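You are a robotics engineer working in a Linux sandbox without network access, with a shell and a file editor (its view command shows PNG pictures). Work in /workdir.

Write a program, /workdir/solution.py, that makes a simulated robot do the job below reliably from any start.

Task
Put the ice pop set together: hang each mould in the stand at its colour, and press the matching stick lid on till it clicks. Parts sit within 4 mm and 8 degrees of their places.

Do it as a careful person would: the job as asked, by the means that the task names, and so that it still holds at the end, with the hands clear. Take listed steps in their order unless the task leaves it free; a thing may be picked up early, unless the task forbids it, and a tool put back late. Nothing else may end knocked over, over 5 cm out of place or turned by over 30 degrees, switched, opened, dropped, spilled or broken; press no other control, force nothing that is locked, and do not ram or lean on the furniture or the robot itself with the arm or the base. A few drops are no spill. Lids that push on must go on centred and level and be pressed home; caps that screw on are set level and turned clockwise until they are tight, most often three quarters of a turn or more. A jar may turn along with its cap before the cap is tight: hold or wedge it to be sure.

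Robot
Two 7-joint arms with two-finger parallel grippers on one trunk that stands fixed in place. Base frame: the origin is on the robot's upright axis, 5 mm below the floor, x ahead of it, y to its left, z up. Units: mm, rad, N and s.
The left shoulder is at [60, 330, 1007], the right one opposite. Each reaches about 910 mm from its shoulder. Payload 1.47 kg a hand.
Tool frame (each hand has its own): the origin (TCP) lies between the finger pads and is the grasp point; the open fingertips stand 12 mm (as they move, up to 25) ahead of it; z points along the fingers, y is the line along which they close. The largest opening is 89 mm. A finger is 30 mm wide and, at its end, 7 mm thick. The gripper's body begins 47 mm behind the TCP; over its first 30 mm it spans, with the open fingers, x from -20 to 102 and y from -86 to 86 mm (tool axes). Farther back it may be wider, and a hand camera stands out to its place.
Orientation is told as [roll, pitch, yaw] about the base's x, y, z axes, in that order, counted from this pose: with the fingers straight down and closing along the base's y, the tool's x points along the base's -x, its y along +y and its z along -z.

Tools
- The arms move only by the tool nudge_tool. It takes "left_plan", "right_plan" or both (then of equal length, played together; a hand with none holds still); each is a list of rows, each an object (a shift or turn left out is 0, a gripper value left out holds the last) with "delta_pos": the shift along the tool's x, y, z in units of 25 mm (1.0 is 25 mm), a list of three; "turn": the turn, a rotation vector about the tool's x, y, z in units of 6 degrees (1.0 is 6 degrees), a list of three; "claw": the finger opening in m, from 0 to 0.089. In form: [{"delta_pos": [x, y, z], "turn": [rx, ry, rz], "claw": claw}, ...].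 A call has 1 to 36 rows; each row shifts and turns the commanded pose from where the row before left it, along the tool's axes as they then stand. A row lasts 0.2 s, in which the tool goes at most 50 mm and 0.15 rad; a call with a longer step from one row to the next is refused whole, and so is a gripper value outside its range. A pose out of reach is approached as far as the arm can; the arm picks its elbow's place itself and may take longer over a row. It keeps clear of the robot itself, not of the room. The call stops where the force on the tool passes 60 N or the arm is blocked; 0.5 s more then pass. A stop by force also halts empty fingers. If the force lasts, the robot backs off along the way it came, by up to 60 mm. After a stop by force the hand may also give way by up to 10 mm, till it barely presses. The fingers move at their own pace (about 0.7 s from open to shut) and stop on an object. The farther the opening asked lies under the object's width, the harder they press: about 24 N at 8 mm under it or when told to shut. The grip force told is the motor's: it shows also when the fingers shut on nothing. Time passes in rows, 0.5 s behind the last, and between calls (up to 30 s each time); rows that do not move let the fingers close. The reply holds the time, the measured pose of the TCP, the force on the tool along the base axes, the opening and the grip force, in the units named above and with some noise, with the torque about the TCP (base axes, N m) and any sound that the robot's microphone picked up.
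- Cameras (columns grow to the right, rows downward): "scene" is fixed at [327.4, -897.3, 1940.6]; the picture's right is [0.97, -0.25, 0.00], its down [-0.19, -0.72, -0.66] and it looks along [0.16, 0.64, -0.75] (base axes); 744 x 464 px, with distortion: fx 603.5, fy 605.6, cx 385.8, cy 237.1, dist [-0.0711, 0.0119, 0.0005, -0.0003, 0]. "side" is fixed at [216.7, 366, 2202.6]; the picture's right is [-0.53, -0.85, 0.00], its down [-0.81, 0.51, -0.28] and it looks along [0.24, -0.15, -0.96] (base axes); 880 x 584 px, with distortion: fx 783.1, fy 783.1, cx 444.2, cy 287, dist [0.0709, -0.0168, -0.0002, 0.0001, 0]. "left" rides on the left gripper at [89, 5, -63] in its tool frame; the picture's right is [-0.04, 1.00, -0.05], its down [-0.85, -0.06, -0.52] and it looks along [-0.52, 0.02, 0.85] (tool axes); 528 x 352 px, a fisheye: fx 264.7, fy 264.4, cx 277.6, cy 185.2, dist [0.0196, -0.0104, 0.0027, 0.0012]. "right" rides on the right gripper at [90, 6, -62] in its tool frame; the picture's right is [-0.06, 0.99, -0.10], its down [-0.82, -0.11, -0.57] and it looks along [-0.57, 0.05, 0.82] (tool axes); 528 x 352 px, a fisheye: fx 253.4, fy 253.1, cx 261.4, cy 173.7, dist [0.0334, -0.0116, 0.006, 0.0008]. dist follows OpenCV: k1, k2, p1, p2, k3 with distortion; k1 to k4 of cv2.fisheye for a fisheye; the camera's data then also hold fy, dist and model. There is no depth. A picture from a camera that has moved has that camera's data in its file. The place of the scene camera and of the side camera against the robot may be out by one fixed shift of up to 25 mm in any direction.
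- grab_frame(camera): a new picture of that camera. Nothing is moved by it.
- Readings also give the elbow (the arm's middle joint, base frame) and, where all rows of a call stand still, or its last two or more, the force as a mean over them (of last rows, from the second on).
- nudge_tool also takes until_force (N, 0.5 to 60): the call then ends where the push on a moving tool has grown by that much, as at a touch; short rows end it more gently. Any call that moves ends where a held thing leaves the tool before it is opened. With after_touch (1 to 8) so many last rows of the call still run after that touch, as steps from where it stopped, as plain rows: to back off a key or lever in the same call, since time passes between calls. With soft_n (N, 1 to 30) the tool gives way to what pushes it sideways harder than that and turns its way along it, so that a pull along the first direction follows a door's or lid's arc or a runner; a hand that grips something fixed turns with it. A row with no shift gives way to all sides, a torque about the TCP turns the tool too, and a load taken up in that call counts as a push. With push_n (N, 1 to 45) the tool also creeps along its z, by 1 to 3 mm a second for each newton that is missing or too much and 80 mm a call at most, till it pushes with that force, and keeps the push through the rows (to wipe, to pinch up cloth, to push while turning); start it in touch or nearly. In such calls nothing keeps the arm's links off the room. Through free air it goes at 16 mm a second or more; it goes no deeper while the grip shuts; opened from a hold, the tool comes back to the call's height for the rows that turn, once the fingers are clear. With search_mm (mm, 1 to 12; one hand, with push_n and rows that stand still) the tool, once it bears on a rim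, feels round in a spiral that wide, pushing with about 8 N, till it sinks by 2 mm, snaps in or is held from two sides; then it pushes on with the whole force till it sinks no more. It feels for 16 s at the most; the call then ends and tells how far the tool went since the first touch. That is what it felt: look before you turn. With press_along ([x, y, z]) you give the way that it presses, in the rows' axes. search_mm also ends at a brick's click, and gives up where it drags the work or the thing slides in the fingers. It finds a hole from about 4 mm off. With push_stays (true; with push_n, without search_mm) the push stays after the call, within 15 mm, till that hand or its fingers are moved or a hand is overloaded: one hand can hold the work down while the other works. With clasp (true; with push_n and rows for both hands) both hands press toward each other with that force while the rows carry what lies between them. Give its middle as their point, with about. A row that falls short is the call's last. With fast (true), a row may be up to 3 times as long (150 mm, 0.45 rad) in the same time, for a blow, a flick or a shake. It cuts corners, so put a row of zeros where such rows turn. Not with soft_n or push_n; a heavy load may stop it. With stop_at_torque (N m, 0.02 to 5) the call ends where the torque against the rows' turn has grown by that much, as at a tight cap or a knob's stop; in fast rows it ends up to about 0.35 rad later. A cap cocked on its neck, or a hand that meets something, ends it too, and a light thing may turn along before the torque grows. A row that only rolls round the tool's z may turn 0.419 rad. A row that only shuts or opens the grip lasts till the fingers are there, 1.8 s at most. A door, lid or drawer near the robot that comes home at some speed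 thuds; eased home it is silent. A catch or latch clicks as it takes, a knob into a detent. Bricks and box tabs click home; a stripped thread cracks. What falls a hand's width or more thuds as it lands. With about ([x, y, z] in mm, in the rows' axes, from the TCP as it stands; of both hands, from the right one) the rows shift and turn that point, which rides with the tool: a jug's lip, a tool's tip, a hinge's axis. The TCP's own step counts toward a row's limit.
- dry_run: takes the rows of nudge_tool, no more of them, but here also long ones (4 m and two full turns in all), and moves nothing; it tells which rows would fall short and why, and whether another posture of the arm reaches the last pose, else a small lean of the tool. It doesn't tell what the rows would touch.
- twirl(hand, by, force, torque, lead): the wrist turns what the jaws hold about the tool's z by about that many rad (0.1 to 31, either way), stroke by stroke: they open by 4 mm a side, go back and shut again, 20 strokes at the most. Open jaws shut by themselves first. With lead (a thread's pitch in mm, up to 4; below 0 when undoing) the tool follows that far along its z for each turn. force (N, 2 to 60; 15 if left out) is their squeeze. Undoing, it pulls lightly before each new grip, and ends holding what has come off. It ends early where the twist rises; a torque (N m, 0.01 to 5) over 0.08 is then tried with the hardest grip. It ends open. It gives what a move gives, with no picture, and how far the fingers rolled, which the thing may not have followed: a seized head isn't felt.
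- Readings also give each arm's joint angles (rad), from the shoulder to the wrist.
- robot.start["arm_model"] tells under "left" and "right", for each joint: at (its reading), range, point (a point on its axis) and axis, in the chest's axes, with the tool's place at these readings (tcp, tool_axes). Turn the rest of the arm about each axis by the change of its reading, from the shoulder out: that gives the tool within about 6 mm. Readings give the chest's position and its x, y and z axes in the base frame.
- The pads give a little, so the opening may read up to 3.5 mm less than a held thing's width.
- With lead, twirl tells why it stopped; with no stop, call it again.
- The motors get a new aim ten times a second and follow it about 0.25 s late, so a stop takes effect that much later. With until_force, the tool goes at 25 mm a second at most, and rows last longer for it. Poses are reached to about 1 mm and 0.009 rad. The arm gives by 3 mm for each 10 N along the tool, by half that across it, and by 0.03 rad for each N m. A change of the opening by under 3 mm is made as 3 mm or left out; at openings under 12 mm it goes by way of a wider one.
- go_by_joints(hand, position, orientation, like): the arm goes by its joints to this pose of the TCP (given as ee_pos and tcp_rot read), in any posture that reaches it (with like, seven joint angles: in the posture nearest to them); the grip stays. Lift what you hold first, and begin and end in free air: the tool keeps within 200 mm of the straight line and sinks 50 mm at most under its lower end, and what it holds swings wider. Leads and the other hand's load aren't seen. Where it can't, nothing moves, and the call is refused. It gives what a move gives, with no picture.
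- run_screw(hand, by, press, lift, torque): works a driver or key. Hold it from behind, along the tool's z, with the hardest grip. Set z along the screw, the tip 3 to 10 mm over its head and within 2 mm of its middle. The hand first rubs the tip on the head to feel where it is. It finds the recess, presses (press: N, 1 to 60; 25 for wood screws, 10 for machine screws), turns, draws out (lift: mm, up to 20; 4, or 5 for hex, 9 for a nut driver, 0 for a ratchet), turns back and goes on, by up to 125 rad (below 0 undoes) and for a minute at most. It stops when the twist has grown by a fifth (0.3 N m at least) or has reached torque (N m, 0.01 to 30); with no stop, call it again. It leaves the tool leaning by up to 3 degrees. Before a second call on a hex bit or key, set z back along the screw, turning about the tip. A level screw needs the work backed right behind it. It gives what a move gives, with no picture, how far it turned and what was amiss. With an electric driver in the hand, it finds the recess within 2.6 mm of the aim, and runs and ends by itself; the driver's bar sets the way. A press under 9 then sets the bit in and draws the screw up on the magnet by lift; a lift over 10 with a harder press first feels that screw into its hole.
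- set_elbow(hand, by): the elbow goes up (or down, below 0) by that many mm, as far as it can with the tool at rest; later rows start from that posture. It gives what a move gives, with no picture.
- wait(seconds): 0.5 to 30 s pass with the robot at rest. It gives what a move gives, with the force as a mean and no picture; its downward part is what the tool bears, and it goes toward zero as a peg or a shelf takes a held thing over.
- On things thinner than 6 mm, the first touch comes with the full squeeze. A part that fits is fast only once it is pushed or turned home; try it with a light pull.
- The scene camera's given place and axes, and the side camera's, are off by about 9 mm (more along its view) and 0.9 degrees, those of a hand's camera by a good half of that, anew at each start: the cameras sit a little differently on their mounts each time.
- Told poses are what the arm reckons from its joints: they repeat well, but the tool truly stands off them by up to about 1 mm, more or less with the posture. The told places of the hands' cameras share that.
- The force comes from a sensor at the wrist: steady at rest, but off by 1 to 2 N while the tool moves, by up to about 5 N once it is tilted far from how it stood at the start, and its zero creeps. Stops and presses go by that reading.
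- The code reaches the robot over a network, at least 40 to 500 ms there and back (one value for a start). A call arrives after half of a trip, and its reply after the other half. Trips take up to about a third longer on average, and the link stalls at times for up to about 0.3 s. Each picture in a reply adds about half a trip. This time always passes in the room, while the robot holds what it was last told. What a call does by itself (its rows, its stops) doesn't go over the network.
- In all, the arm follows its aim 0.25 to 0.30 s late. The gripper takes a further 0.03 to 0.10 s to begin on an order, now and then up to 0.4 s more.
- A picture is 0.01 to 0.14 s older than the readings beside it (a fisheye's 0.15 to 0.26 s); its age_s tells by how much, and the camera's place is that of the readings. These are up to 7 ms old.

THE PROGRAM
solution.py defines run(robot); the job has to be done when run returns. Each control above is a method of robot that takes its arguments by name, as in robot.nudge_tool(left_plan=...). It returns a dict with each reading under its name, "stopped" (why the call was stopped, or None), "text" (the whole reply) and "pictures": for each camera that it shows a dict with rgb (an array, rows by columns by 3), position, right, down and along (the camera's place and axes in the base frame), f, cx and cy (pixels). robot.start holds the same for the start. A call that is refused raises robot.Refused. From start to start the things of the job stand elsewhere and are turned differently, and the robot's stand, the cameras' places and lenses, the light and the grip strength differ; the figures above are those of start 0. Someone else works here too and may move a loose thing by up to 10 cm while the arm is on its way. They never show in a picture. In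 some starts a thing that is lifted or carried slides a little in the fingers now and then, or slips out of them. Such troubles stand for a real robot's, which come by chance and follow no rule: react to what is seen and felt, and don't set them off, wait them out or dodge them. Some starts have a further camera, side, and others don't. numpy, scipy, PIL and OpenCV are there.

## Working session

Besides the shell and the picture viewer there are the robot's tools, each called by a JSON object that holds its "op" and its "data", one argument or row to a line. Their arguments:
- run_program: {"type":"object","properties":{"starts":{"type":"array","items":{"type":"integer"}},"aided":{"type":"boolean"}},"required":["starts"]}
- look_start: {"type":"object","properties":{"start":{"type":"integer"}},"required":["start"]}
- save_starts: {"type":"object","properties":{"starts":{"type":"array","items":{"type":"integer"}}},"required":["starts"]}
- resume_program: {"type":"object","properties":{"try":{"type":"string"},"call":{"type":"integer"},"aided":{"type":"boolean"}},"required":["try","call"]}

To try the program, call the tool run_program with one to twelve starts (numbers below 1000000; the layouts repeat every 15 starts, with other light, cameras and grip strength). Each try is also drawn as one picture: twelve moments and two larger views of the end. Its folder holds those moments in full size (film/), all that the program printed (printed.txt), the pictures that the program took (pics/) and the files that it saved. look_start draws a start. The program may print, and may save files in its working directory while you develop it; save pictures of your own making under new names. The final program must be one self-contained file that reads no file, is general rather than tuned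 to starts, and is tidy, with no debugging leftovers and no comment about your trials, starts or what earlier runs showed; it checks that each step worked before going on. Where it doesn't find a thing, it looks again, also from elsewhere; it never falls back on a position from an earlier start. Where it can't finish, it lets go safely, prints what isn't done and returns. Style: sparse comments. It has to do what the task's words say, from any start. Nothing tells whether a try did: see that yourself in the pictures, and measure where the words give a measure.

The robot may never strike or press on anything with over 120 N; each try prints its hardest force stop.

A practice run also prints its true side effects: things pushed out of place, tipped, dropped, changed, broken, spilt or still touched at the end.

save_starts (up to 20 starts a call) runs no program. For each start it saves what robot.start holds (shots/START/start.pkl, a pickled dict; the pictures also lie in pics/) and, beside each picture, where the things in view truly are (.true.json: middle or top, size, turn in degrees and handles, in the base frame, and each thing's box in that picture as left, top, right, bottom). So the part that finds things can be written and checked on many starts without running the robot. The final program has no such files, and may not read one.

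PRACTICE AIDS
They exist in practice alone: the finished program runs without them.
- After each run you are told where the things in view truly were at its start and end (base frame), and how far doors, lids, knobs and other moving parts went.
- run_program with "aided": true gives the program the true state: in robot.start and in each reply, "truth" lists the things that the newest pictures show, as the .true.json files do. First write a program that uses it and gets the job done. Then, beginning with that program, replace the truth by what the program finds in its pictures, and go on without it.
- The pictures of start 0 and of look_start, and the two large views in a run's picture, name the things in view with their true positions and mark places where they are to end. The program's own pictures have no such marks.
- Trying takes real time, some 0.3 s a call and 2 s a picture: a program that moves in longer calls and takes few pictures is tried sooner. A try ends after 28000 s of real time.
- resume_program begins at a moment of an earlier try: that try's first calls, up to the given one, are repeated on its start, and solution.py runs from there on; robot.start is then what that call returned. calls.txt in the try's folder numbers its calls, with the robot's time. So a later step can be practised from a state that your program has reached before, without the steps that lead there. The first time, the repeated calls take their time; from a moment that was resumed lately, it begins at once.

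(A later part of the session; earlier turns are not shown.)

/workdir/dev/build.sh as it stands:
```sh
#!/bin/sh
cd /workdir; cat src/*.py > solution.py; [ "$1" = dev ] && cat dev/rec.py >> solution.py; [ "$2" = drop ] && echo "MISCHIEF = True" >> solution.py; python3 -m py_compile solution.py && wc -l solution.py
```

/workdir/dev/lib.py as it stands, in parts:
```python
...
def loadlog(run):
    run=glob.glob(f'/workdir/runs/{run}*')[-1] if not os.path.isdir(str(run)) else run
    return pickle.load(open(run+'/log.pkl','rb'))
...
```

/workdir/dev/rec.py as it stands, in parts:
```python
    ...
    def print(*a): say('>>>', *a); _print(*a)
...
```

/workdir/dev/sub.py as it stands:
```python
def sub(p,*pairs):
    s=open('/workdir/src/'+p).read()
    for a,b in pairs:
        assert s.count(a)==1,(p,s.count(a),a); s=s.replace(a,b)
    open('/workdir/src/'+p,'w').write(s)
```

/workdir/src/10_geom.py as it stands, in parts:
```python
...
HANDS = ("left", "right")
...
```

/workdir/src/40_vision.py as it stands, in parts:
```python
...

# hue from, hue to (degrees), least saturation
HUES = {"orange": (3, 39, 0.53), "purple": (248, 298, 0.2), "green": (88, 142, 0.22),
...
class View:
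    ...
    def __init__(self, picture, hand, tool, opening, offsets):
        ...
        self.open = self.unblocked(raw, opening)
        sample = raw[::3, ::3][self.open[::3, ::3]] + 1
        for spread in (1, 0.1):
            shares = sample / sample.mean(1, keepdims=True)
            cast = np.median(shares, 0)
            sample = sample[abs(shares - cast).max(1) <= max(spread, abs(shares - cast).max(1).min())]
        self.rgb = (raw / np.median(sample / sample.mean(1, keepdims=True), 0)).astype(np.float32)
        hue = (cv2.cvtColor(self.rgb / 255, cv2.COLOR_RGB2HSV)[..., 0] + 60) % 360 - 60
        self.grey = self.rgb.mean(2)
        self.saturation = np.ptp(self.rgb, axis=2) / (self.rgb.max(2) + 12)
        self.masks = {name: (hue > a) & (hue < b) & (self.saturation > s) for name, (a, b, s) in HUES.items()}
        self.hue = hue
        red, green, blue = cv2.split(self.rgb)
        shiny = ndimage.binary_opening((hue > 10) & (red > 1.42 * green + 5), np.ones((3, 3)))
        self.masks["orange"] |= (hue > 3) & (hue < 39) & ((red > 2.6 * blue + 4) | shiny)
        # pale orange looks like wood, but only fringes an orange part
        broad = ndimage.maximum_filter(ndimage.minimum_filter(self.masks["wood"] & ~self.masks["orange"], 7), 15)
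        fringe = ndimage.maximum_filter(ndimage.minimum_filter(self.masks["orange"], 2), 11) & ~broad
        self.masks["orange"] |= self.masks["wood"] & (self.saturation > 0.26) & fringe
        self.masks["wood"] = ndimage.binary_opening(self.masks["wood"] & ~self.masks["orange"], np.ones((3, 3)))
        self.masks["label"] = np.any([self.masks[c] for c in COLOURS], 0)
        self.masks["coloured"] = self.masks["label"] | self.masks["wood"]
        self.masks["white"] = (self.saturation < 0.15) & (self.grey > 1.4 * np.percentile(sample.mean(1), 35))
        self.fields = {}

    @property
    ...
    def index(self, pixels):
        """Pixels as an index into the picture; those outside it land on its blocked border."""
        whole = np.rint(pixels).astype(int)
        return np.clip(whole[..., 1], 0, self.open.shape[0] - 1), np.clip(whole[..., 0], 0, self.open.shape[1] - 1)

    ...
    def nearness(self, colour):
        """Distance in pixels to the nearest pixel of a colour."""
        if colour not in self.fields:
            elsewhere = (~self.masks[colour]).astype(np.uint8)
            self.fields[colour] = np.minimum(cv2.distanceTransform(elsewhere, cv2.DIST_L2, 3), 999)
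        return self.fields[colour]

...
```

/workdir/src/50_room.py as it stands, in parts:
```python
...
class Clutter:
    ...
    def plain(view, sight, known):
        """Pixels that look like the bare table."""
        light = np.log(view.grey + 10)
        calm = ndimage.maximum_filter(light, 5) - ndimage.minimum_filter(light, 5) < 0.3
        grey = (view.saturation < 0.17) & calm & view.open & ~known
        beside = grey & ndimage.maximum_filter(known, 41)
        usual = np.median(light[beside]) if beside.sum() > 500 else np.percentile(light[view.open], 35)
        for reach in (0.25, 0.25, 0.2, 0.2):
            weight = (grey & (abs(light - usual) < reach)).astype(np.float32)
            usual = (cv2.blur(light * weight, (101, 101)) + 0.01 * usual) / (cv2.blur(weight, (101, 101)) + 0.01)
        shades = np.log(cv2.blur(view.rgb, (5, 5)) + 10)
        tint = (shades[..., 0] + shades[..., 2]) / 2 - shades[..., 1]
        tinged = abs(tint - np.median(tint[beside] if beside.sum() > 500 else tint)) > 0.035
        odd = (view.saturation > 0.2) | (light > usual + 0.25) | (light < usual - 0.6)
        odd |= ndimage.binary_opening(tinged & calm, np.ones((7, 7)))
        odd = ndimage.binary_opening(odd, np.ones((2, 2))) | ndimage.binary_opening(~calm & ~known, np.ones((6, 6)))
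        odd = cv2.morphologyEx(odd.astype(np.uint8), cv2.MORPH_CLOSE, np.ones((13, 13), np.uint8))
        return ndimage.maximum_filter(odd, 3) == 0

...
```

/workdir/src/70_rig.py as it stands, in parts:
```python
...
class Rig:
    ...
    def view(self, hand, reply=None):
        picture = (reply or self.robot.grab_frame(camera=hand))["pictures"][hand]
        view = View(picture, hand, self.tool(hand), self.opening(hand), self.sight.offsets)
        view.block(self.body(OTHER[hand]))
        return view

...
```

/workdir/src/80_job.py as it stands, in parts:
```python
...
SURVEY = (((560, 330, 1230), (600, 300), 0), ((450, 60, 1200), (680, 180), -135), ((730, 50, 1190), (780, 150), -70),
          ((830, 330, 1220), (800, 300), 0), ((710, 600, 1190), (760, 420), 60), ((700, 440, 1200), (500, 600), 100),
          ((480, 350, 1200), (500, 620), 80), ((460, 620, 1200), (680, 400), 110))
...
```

```bash
cd /workdir/dev && export OMP_NUM_THREADS=1; python3 - <<'E'
from sub import sub
sub('40_vision.py',
("        self.grey = self.rgb.mean(2)\n",""),
("        self.hue = hue\n",""),
("(self.grey > 1.4 *","(self.rgb.mean(2) > 1.4 *"),
("        self.fields = {}\n","        self.hue, self.saturation, self.fields = hue.astype(np.float16), saturation.astype(np.float16), {}\n"),
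("cv2.DIST_L2, 3), 999)","cv2.DIST_L2, 3), 999).astype(np.float16)"))
p='/workdir/src/40_vision.py'; s=open(p).read(); a=s.index("        self.saturation = np.ptp"); b=s.index("        self.hue, self.saturation")
open(p,'w').write(s[:a]+s[a:b].replace("self.saturation","saturation")+s[b:])
sub('50_room.py',("np.log(view.grey + 10)","np.log(view.rgb.mean(2) + 10)"))
sub('80_job.py',("((700, 440, 1200), (500, 600), 100)","((680, 430, 1200), (530, 580), 70)"))
E
cat > t_press.py <<'E'
from lib import *
import re
for run in sys.argv[1:]:
    L=loadlog(run); M=dict(L['moves'])
    for l in open(glob.glob(f'/workdir/runs/{run}*')[0]+'/log.txt'):
        if '] press ' in l:
            n,p=map(int,re.match(r'\[(\d+) p(\d+)',l).groups()); k=[i for i in range(n-14,n+1) if i in M]
            h=max(HANDS,key=lambda h:max(M[i][h][2][2] for i in k)); k=[i for i in k if i>L['pics'][p-1]['call']+1]
            c=lambda i:np.array(L['pics'][i]['truth']['mould stand']['centre'][:2],float)
            print(run[-3:],h,'stand',c(p+1)-c(p-1),'|',*[f"{(M[i][h][0]-M[k[0]][h][0])[:3,3].round(1)}{M[i][h][2].round()}" for i in k[-3:]])
E
python3 t_press.py 017_start305 017_start302 017_start304 017_start310 | sed 's/  */ /g'
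```

```text
305 right stand [0. 2.] | [ 1.4 0.2 -0.7][-3. 0. 24.] [ 1.4 0.2 -1.5][-2. 1. 25.] [ 2.7 -0.3 -4.4][-1. 0. 3.]
305 right stand [-3. -2.] | [ 0.8 0.5 -1.5][-2. -1. 23.] [ 1. 0.5 -1.7][-4. -1. 27.] [ 1.2 0.8 -2.5][-1. -0. 3.]
305 right stand [-4. 3.] | [ 1.4 0.5 -1.1][-3. 0. 25.] [ 1.5 0.6 -2.7][-1. 0. 27.] [ 0.7 0.2 -3.5][-0. 0. 2.]
305 right stand [-3. 3.] | [ 1.2 0.6 -1.6][-2. 0. 25.] [ 1.4 0.7 -1.8][-4. -0. 29.] [ 0.4 0.3 -2.6][-0. 0. 2.]
302 left stand [3. 1.] | [ 1.3 -0.5 -0.8][-2. 1. 21.] [ 1.4 -0.6 -1. ][-3. 2. 24.] [ 2.8 -1.1 -3.9][-0. 0. 2.]
302 right stand [-3. 1.] | [ 0.8 0.4 -0.4][-3. -2. 24.] [ 0.7 0.4 -0.5][-2. -2. 25.] [ 0.5 1. -5.4][-1. -1. 2.]
302 right stand [-4. 1.] | [ 0.3 0.1 -0.7][-3. -2. 25.] [ 0.4 0. -0.7][-4. -2. 28.] [ 0.6 0.5 -3.5][-1. -1. 2.]
302 right stand [-3. 1.] | [ 0.5 0.2 -0.5][-3. -2. 25.] [ 0.4 0.2 -0.7][-3. -1. 28.] [ 0.6 0.6 -3.5][-1. -1. 3.]
304 left stand [1. 0.] | [ 0.9 0.1 -0.4][-3. 1. 24.] [ 0.8 0.1 -0.4][-2. 1. 25.] [ 0.9 0.2 -4. ][-2. 1. 3.]
304 left stand [0. 0.] | [ 0.2 -0.1 -0.5][-3. 1. 26.] [ 0.2 -0.1 -0.7][-3. 1. 29.] [ 0.8 0. -4.2][-2. 1. 3.]
304 right stand [0. 0.] | [ 0.2 0.1 -0.7][-2. -2. 22.] [ 0.2 -0.1 -0.8][-2. -0. 24.] [-0.5 0.2 -2.6][-2. -1. 3.]
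304 left stand [0. 0.] | [ 0.8 -0.7 -0.4][-4. 3. 23.] [ 0.8 -0.8 -0.5][-4. 3. 28.] [-0.1 -0.1 -3. ][-1. 1. 3.]
310 right stand [1. 0.] | [ 0.7 0.8 -0.5][-2. -1. 17.] [ 0.6 0.5 -1.2][ 0. -1. 18.] [-1. 0.6 -1.3][-0. -0. 2.]
310 right stand [1. 0.] | [ 1.2 0.2 -1.1][-1. 0. 12.] [ 1.4 0.4 -1.5][-2. -1. 15.] [ 1.1 0.3 -1.1][0. 0. 1.]
310 right stand [1. 0.] | [ 1.2 0.9 -0.4][-2. -1. 17.] [ 1.1 0.9 -1.3][-1. -1. 20.] [ 0.2 0.8 -1.2][-0. 0. 2.]
310 right stand [1. 0.] | [ 2.5 0.5 -0.9][-3. -1. 23.] [ 2.3 0.4 -1.4][-1. -2. 26.] [ 1.4 0.1 -1.3][-0. -1. 1.]
```

```bash
cd /workdir && dev/build.sh dev && python3 -c "
import cv2; im=cv2.imread('runs/011_start113/film.png'); cv2.imwrite('view/a.png',im[600:])"
```

```text
1996 solution.py
```

View /workdir/view/a.png

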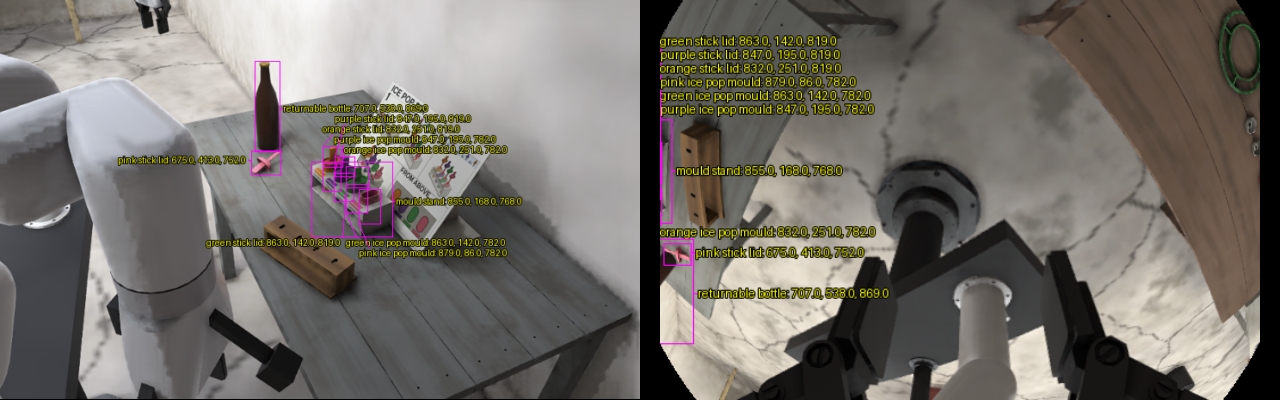

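{"op": "run_program", "data": {
  "starts": [300,306,312,313,314,315,317,321],
  "aided": true
}}

```text
start 300: the program ran to its end; ended at 655 s after 378 calls; force stops 0; side effects: none; picture: runs/018_start300/film.png
truly, at the start (base frame, mm): mould stand middle [734.0, 114.0, 783.0], turned -169.0 degrees; orange ice pop mould middle [569.0, 277.0, 788.0], turned -87.0 degrees; purple ice pop mould middle [686.0, 297.0, 788.0], turned -38.0 degrees; green ice pop mould middle [768.0, 397.0, 788.0], turned -97.0 degrees; pink ice pop mould middle [556.0, 460.0, 788.0], turned -166.0 degrees; orange stick lid middle [616.0, -204.0, 812.0], turned 88.0 degrees; purple stick lid middle [616.0, -147.0, 812.0], turned 90.0 degrees; green stick lid middle [602.0, -361.0, 760.0], turned -126.0 degrees; pink stick lid middle [616.0, -91.0, 812.0], turned 90.0 degrees; wooden lid rest middle [616.0, -175.0, 778.0], turned -90.0 degrees
truly, at the end (base frame, mm): mould stand middle [734.0, 113.0, 783.0], turned -170.0 degrees; orange ice pop mould middle [818.0, 128.0, 797.0], turned 11.0 degrees; purple ice pop mould middle [762.0, 118.0, 797.0], turned -170.0 degrees; green ice pop mould middle [707.0, 108.0, 797.0], turned -170.0 degrees; pink ice pop mould middle [651.0, 98.0, 797.0], turned -170.0 degrees; orange stick lid middle [818.0, 128.0, 834.0], turned -170.0 degrees; purple stick lid middle [762.0, 118.0, 834.0], turned -170.0 degrees; green stick lid middle [707.0, 108.0, 834.0], turned 10.0 degrees; pink stick lid middle [651.0, 98.0, 834.0], turned 11.0 degrees; mate tea box middle [484.0, 621.0, 810.0], turned 84.0 degrees
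All moulds hang in the stand with their lids on.

start 306: the program ran to its end; ended at 925 s after 449 calls; force stops 0; side effects: none; picture: runs/018_start306/film.png
truly, at the start (base frame, mm): mould stand middle [623.0, 19.0, 766.0], turned 90.0 degrees; orange ice pop mould middle [721.0, 176.0, 771.0], turned 95.0 degrees; purple ice pop mould middle [702.0, 288.0, 771.0], turned 12.0 degrees; green ice pop mould middle [836.0, 254.0, 771.0], turned 132.0 degrees; pink ice pop mould middle [553.0, 197.0, 771.0], turned -92.0 degrees; orange stick lid middle [628.0, -269.0, 793.0], turned 93.0 degrees; purple stick lid middle [624.0, -322.0, 793.0], turned -102.0 degrees; green stick lid middle [588.0, -462.0, 744.0], turned -53.0 degrees; pink stick lid middle [631.0, -215.0, 793.0], turned -93.0 degrees; plastic beaker middle [543.0, 410.0, 783.0], turned 25.0 degrees; wooden lid rest middle [626.0, -295.0, 761.0], turned -93.0 degrees
truly, at the end (base frame, mm): mould stand middle [628.0, 19.0, 766.0], turned 91.0 degrees; orange ice pop mould middle [630.0, -61.0, 779.0], turned 91.0 degrees; purple ice pop mould middle [628.0, -8.0, 779.0], turned 91.0 degrees; green ice pop mould middle [628.0, 45.0, 779.0], turned 91.0 degrees; pink ice pop mould middle [628.0, 99.0, 779.0], turned -89.0 degrees; orange stick lid middle [630.0, -61.0, 814.0], turned 91.0 degrees; purple stick lid middle [628.0, -8.0, 814.0], turned -89.0 degrees; green stick lid middle [628.0, 45.0, 814.0], turned -87.0 degrees; pink stick lid middle [628.0, 99.0, 814.0], turned -89.0 degrees; plastic beaker middle [543.0, 410.0, 783.0], turned 25.0 degrees
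Setback: the orange mould slipped out of the left hand.
Setback: the fingers met something on their way to the orange mould.
All moulds hang in the stand with their lids on.

start 312: the program ran to its end; ended at 712 s after 432 calls; force stops 0; side effects: none; picture: runs/018_start312/film.png
truly, at the start (base frame, mm): mould stand middle [763.0, 223.0, 774.0], turned -170.0 degrees; orange ice pop mould middle [613.0, 536.0, 779.0], turned -147.0 degrees; purple ice pop mould middle [558.0, 447.0, 779.0], turned -85.0 degrees; green ice pop mould middle [712.0, 439.0, 779.0], turned -135.0 degrees; pink ice pop mould middle [550.0, 173.0, 779.0], turned 176.0 degrees; orange stick lid middle [714.0, -144.0, 804.0], turned 98.0 degrees; purple stick lid middle [749.0, 41.0, 749.0], turned -32.0 degrees; green stick lid middle [716.0, -203.0, 804.0], turned 93.0 degrees; pink stick lid middle [711.0, -85.0, 804.0], turned 101.0 degrees; returnable bottle middle [457.0, 666.0, 873.0], turned -22.0 degrees; mate tea box middle [714.0, -402.0, 799.0], turned -139.0 degrees
truly, at the end (base frame, mm): mould stand middle [766.0, 222.0, 774.0], turned -170.0 degrees; orange ice pop mould middle [854.0, 238.0, 788.0], turned -170.0 degrees; purple ice pop mould middle [796.0, 227.0, 788.0], turned -169.0 degrees; green ice pop mould middle [737.0, 216.0, 788.0], turned -170.0 degrees; pink ice pop mould middle [678.0, 206.0, 788.0], turned -169.0 degrees; orange stick lid middle [854.0, 238.0, 827.0], turned -170.0 degrees; purple stick lid middle [796.0, 227.0, 827.0], turned -169.0 degrees; green stick lid middle [737.0, 216.0, 827.0], turned 10.0 degrees; pink stick lid middle [678.0, 206.0, 827.0], turned 10.0 degrees; returnable bottle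 middle [457.0, 666.0, 873.0], turned -22.0 degrees
Setback: the fingers met something on their way to the orange lid.
Setback: the fingers met something on their way to the orange lid.
All moulds hang in the stand with their lids on.

start 313: the program ran to its end; ended at 714 s after 371 calls; force stops 0; side effects: none; picture: runs/018_start313/film.png
truly, at the start (base frame, mm): mould stand middle [692.0, -149.0, 773.0], turned -110.0 degrees; orange ice pop mould middle [595.0, 151.0, 778.0], turned -129.0 degrees; purple ice pop mould middle [838.0, -1.0, 778.0], turned 10.0 degrees; green ice pop mould middle [756.0, 267.0, 778.0], turned -139.0 degrees; pink ice pop mould middle [730.0, 364.0, 778.0], turned -6.0 degrees; orange stick lid middle [552.0, -154.0, 801.0], turned 99.0 degrees; purple stick lid middle [558.0, -100.0, 801.0], turned 101.0 degrees; green stick lid middle [509.0, -354.0, 750.0], turned 153.0 degrees; pink stick lid middle [546.0, -209.0, 801.0], turned -96.0 degrees; wooden lid rest middle [549.0, -182.0, 768.0], turned -96.0 degrees; pepper seedling middle [747.0, 108.0, 798.0], turned -48.0 degrees
truly, at the end (base frame, mm): mould stand middle [693.0, -150.0, 773.0], turned -110.0 degrees; orange ice pop mould middle [722.0, -73.0, 786.0], turned -111.0 degrees; purple ice pop mould middle [702.0, -124.0, 786.0], turned 70.0 degrees; green ice pop mould middle [684.0, -175.0, 786.0], turned -110.0 degrees; pink ice pop mould middle [665.0, -227.0, 786.0], turned -110.0 degrees; orange stick lid middle [722.0, -73.0, 822.0], turned 69.0 degrees; purple stick lid middle [702.0, -124.0, 822.0], turned 70.0 degrees; green stick lid middle [684.0, -175.0, 822.0], turned -110.0 degrees; pink stick lid middle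 [665.0, -227.0, 822.0], turned -110.0 degrees
All moulds hang in the stand with their lids on.

start 314: the program ran to its end; ended at 811 s after 492 calls; force stops 0; side effects: none; picture: runs/018_start314/film.png
truly, at the start (base frame, mm): mould stand middle [768.0, 155.0, 776.0], turned 101.0 degrees; orange ice pop mould middle [690.0, 339.0, 781.0], turned -57.0 degrees; purple ice pop mould middle [549.0, 342.0, 781.0], turned 14.0 degrees; green ice pop mould middle [576.0, 241.0, 781.0], turned -12.0 degrees; pink ice pop mould middle [767.0, 419.0, 781.0], turned -75.0 degrees; orange stick lid middle [581.0, -148.0, 755.0], turned -137.0 degrees; purple stick lid middle [631.0, 54.0, 755.0], turned -17.0 degrees; green stick lid middle [601.0, -240.0, 755.0], turned -137.0 degrees; pink stick lid middle [687.0, -90.0, 802.0], turned 93.0 degrees; wooden lid rest middle [689.0, -116.0, 771.0], turned -87.0 degrees
truly, at the end (base frame, mm): mould stand middle [773.0, 156.0, 776.0], turned 101.0 degrees; orange ice pop mould middle [788.0, 80.0, 788.0], turned -79.0 degrees; purple ice pop mould middle [778.0, 130.0, 788.0], turned 101.0 degrees; green ice pop mould middle [769.0, 182.0, 788.0], turned -79.0 degrees; pink ice pop mould middle [758.0, 232.0, 788.0], turned -80.0 degrees; orange stick lid middle [788.0, 80.0, 822.0], turned -79.0 degrees; purple stick lid middle [778.0, 130.0, 822.0], turned -80.0 degrees; green stick lid middle [769.0, 182.0, 822.0], turned 99.0 degrees; pink stick lid middle [758.0, 232.0, 822.0], turned 101.0 degrees
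Setback: the purple lid did not go into its place.
All moulds hang in the stand with their lids on.

start 315: the program ran to its end; ended at 723 s after 392 calls; force stops 0; side effects: none; picture: runs/018_start315/film.png
truly, at the start (base frame, mm): mould stand middle [734.0, 114.0, 783.0], turned -169.0 degrees; orange ice pop mould middle [569.0, 277.0, 788.0], turned -87.0 degrees; purple ice pop mould middle [686.0, 297.0, 788.0], turned -38.0 degrees; green ice pop mould middle [768.0, 397.0, 788.0], turned -97.0 degrees; pink ice pop mould middle [556.0, 460.0, 788.0], turned -166.0 degrees; orange stick lid middle [616.0, -204.0, 812.0], turned 88.0 degrees; purple stick lid middle [616.0, -147.0, 812.0], turned 90.0 degrees; green stick lid middle [603.0, -359.0, 760.0], turned -126.0 degrees; pink stick lid middle [616.0, -91.0, 812.0], turned 90.0 degrees
truly, at the end (base frame, mm): mould stand middle [742.0, 112.0, 783.0], turned -169.0 degrees; orange ice pop mould middle [825.0, 129.0, 797.0], turned 13.0 degrees; purple ice pop mould middle [770.0, 118.0, 797.0], turned -169.0 degrees; green ice pop mould middle [714.0, 106.0, 797.0], turned -169.0 degrees; pink ice pop mould middle [660.0, 95.0, 797.0], turned -169.0 degrees; orange stick lid middle [825.0, 129.0, 834.0], turned -169.0 degrees; purple stick lid middle [770.0, 118.0, 834.0], turned -169.0 degrees; green stick lid middle [714.0, 106.0, 834.0], turned 12.0 degrees; pink stick lid middle [660.0, 95.0, 834.0], turned 11.0 degrees; mate tea box middle [484.0, 621.0, 810.0], turned 84.0 degrees
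All moulds hang in the stand with their lids on.

start 317: the program ran to its end; ended at 1239 s after 752 calls; force stops 0; side effects: pop mould green on the floor; picture: runs/018_start317/film.png
truly, at the start (base frame, mm): mould stand middle [687.0, 62.0, 781.0], turned 172.0 degrees; orange ice pop mould middle [789.0, 322.0, 786.0], turned 79.0 degrees; purple ice pop mould middle [866.0, 184.0, 786.0], turned -118.0 degrees; green ice pop mould middle [637.0, 198.0, 786.0], turned 78.0 degrees; pink ice pop mould middle [712.0, 265.0, 786.0], turned -71.0 degrees; orange stick lid middle [545.0, -323.0, 810.0], turned 95.0 degrees; purple stick lid middle [606.0, -64.0, 758.0], turned -134.0 degrees; green stick lid middle [558.0, -211.0, 810.0], turned 109.0 degrees; pink stick lid middle [551.0, -267.0, 810.0], turned -97.0 degrees; wooden lid rest middle [555.0, -239.0, 776.0], turned -97.0 degrees
truly, at the end (base frame, mm): mould stand middle [689.0, 63.0, 781.0], turned 172.0 degrees; orange ice pop mould middle [773.0, 51.0, 795.0], turned -8.0 degrees; purple ice pop mould middle [718.0, 59.0, 795.0], turned 172.0 degrees; green ice pop mould middle [-168.0, 289.0, 18.0], turned -50.0 degrees; pink ice pop mould middle [606.0, 74.0, 795.0], turned 172.0 degrees; orange stick lid middle [773.0, 51.0, 832.0], turned 172.0 degrees; purple stick lid middle [718.0, 59.0, 832.0], turned 172.0 degrees; green stick lid middle [558.0, -211.0, 810.0], turned 109.0 degrees; pink stick lid middle [606.0, 74.0, 832.0], turned -7.0 degrees; cornmeal box middle [706.0, 517.0, 823.0], turned -19.0 degrees
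Setback: the purple mould slipped out of the left hand.
Setback: the green mould slipped out of the left hand.
Setback: no hand can get at the purple mould and take it to its place.
Setback: the green mould is nowhere to be seen.
Setback: the green mould is nowhere to be seen.
Setback: the green mould is nowhere to be seen.
Setback: the green mould is nowhere to be seen.
Setback: the green mould is nowhere to be seen.
Not done: green mould, green lid.

start 321: the program ran to its end; ended at 818 s after 533 calls; force stops 0; side effects: none; picture: runs/018_start321/film.png
truly, at the start (base frame, mm): mould stand middle [623.0, 19.0, 766.0], turned 90.0 degrees; orange ice pop mould middle [721.0, 176.0, 771.0], turned 95.0 degrees; purple ice pop mould middle [702.0, 288.0, 771.0], turned 12.0 degrees; green ice pop mould middle [836.0, 254.0, 771.0], turned 132.0 degrees; pink ice pop mould middle [553.0, 197.0, 771.0], turned -92.0 degrees; orange stick lid middle [628.0, -269.0, 793.0], turned 93.0 degrees; purple stick lid middle [624.0, -322.0, 793.0], turned -102.0 degrees; green stick lid middle [588.0, -463.0, 744.0], turned -53.0 degrees; pink stick lid middle [631.0, -215.0, 793.0], turned -93.0 degrees; plastic beaker middle [543.0, 410.0, 783.0], turned 25.0 degrees
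truly, at the end (base frame, mm): mould stand middle [627.0, 14.0, 766.0], turned 91.0 degrees; orange ice pop mould middle [628.0, -65.0, 779.0], turned -88.0 degrees; purple ice pop mould middle [628.0, -13.0, 779.0], turned 91.0 degrees; green ice pop mould middle [627.0, 41.0, 779.0], turned 92.0 degrees; pink ice pop mould middle [626.0, 94.0, 779.0], turned -90.0 degrees; orange stick lid middle [628.0, -65.0, 814.0], turned 91.0 degrees; purple stick lid middle [628.0, -13.0, 814.0], turned -89.0 degrees; green stick lid middle [627.0, 41.0, 814.0], turned -89.0 degrees; pink stick lid middle [626.0, 94.0, 814.0], turned -89.0 degrees; plastic beaker middle [543.0, 410.0, 783.0], turned 25.0 degrees
Setback: the green mould did not go into its place.
Setback: the left hand cannot get to where it is needed.
Setback: the orange mould slipped out of the left hand.
All moulds hang in the stand with their lids on.
```

```bash
cd /workdir && ls runs | tail -10 && cat dev/g.sh && wc -l src/*.py && cat runs/018_start317/printed.txt | head -50
```

```text
017_start310
017_start311
018_start300
018_start306
018_start312
018_start313
018_start314
018_start315
018_start317
018_start321
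#!/bin/sh
# usage: g.sh run before  -> context before each setback
grep -B${2:-8} -A${3:-0} '>>> [^A]' /workdir/runs/$1*/log.txt | cut -c1-${4:-200}
   132 src/10_geom.py
    75 src/20_kin.py
   139 src/30_shapes.py
   146 src/40_vision.py
   386 src/45_sight.py
    64 src/50_room.py
   328 src/60_plan.py
   125 src/70_rig.py
   511 src/80_job.py
  1906 total
Setback: the purple mould slipped out of the left hand.
Setback: the green mould slipped out of the left hand.
Setback: no hand can get at the purple mould and take it to its place.
Setback: the green mould is nowhere to be seen.
Setback: the green mould is nowhere to be seen.
Setback: the green mould is nowhere to be seen.
Setback: the green mould is nowhere to be seen.
Setback: the green mould is nowhere to be seen.
Not done: green mould, green lid.
```

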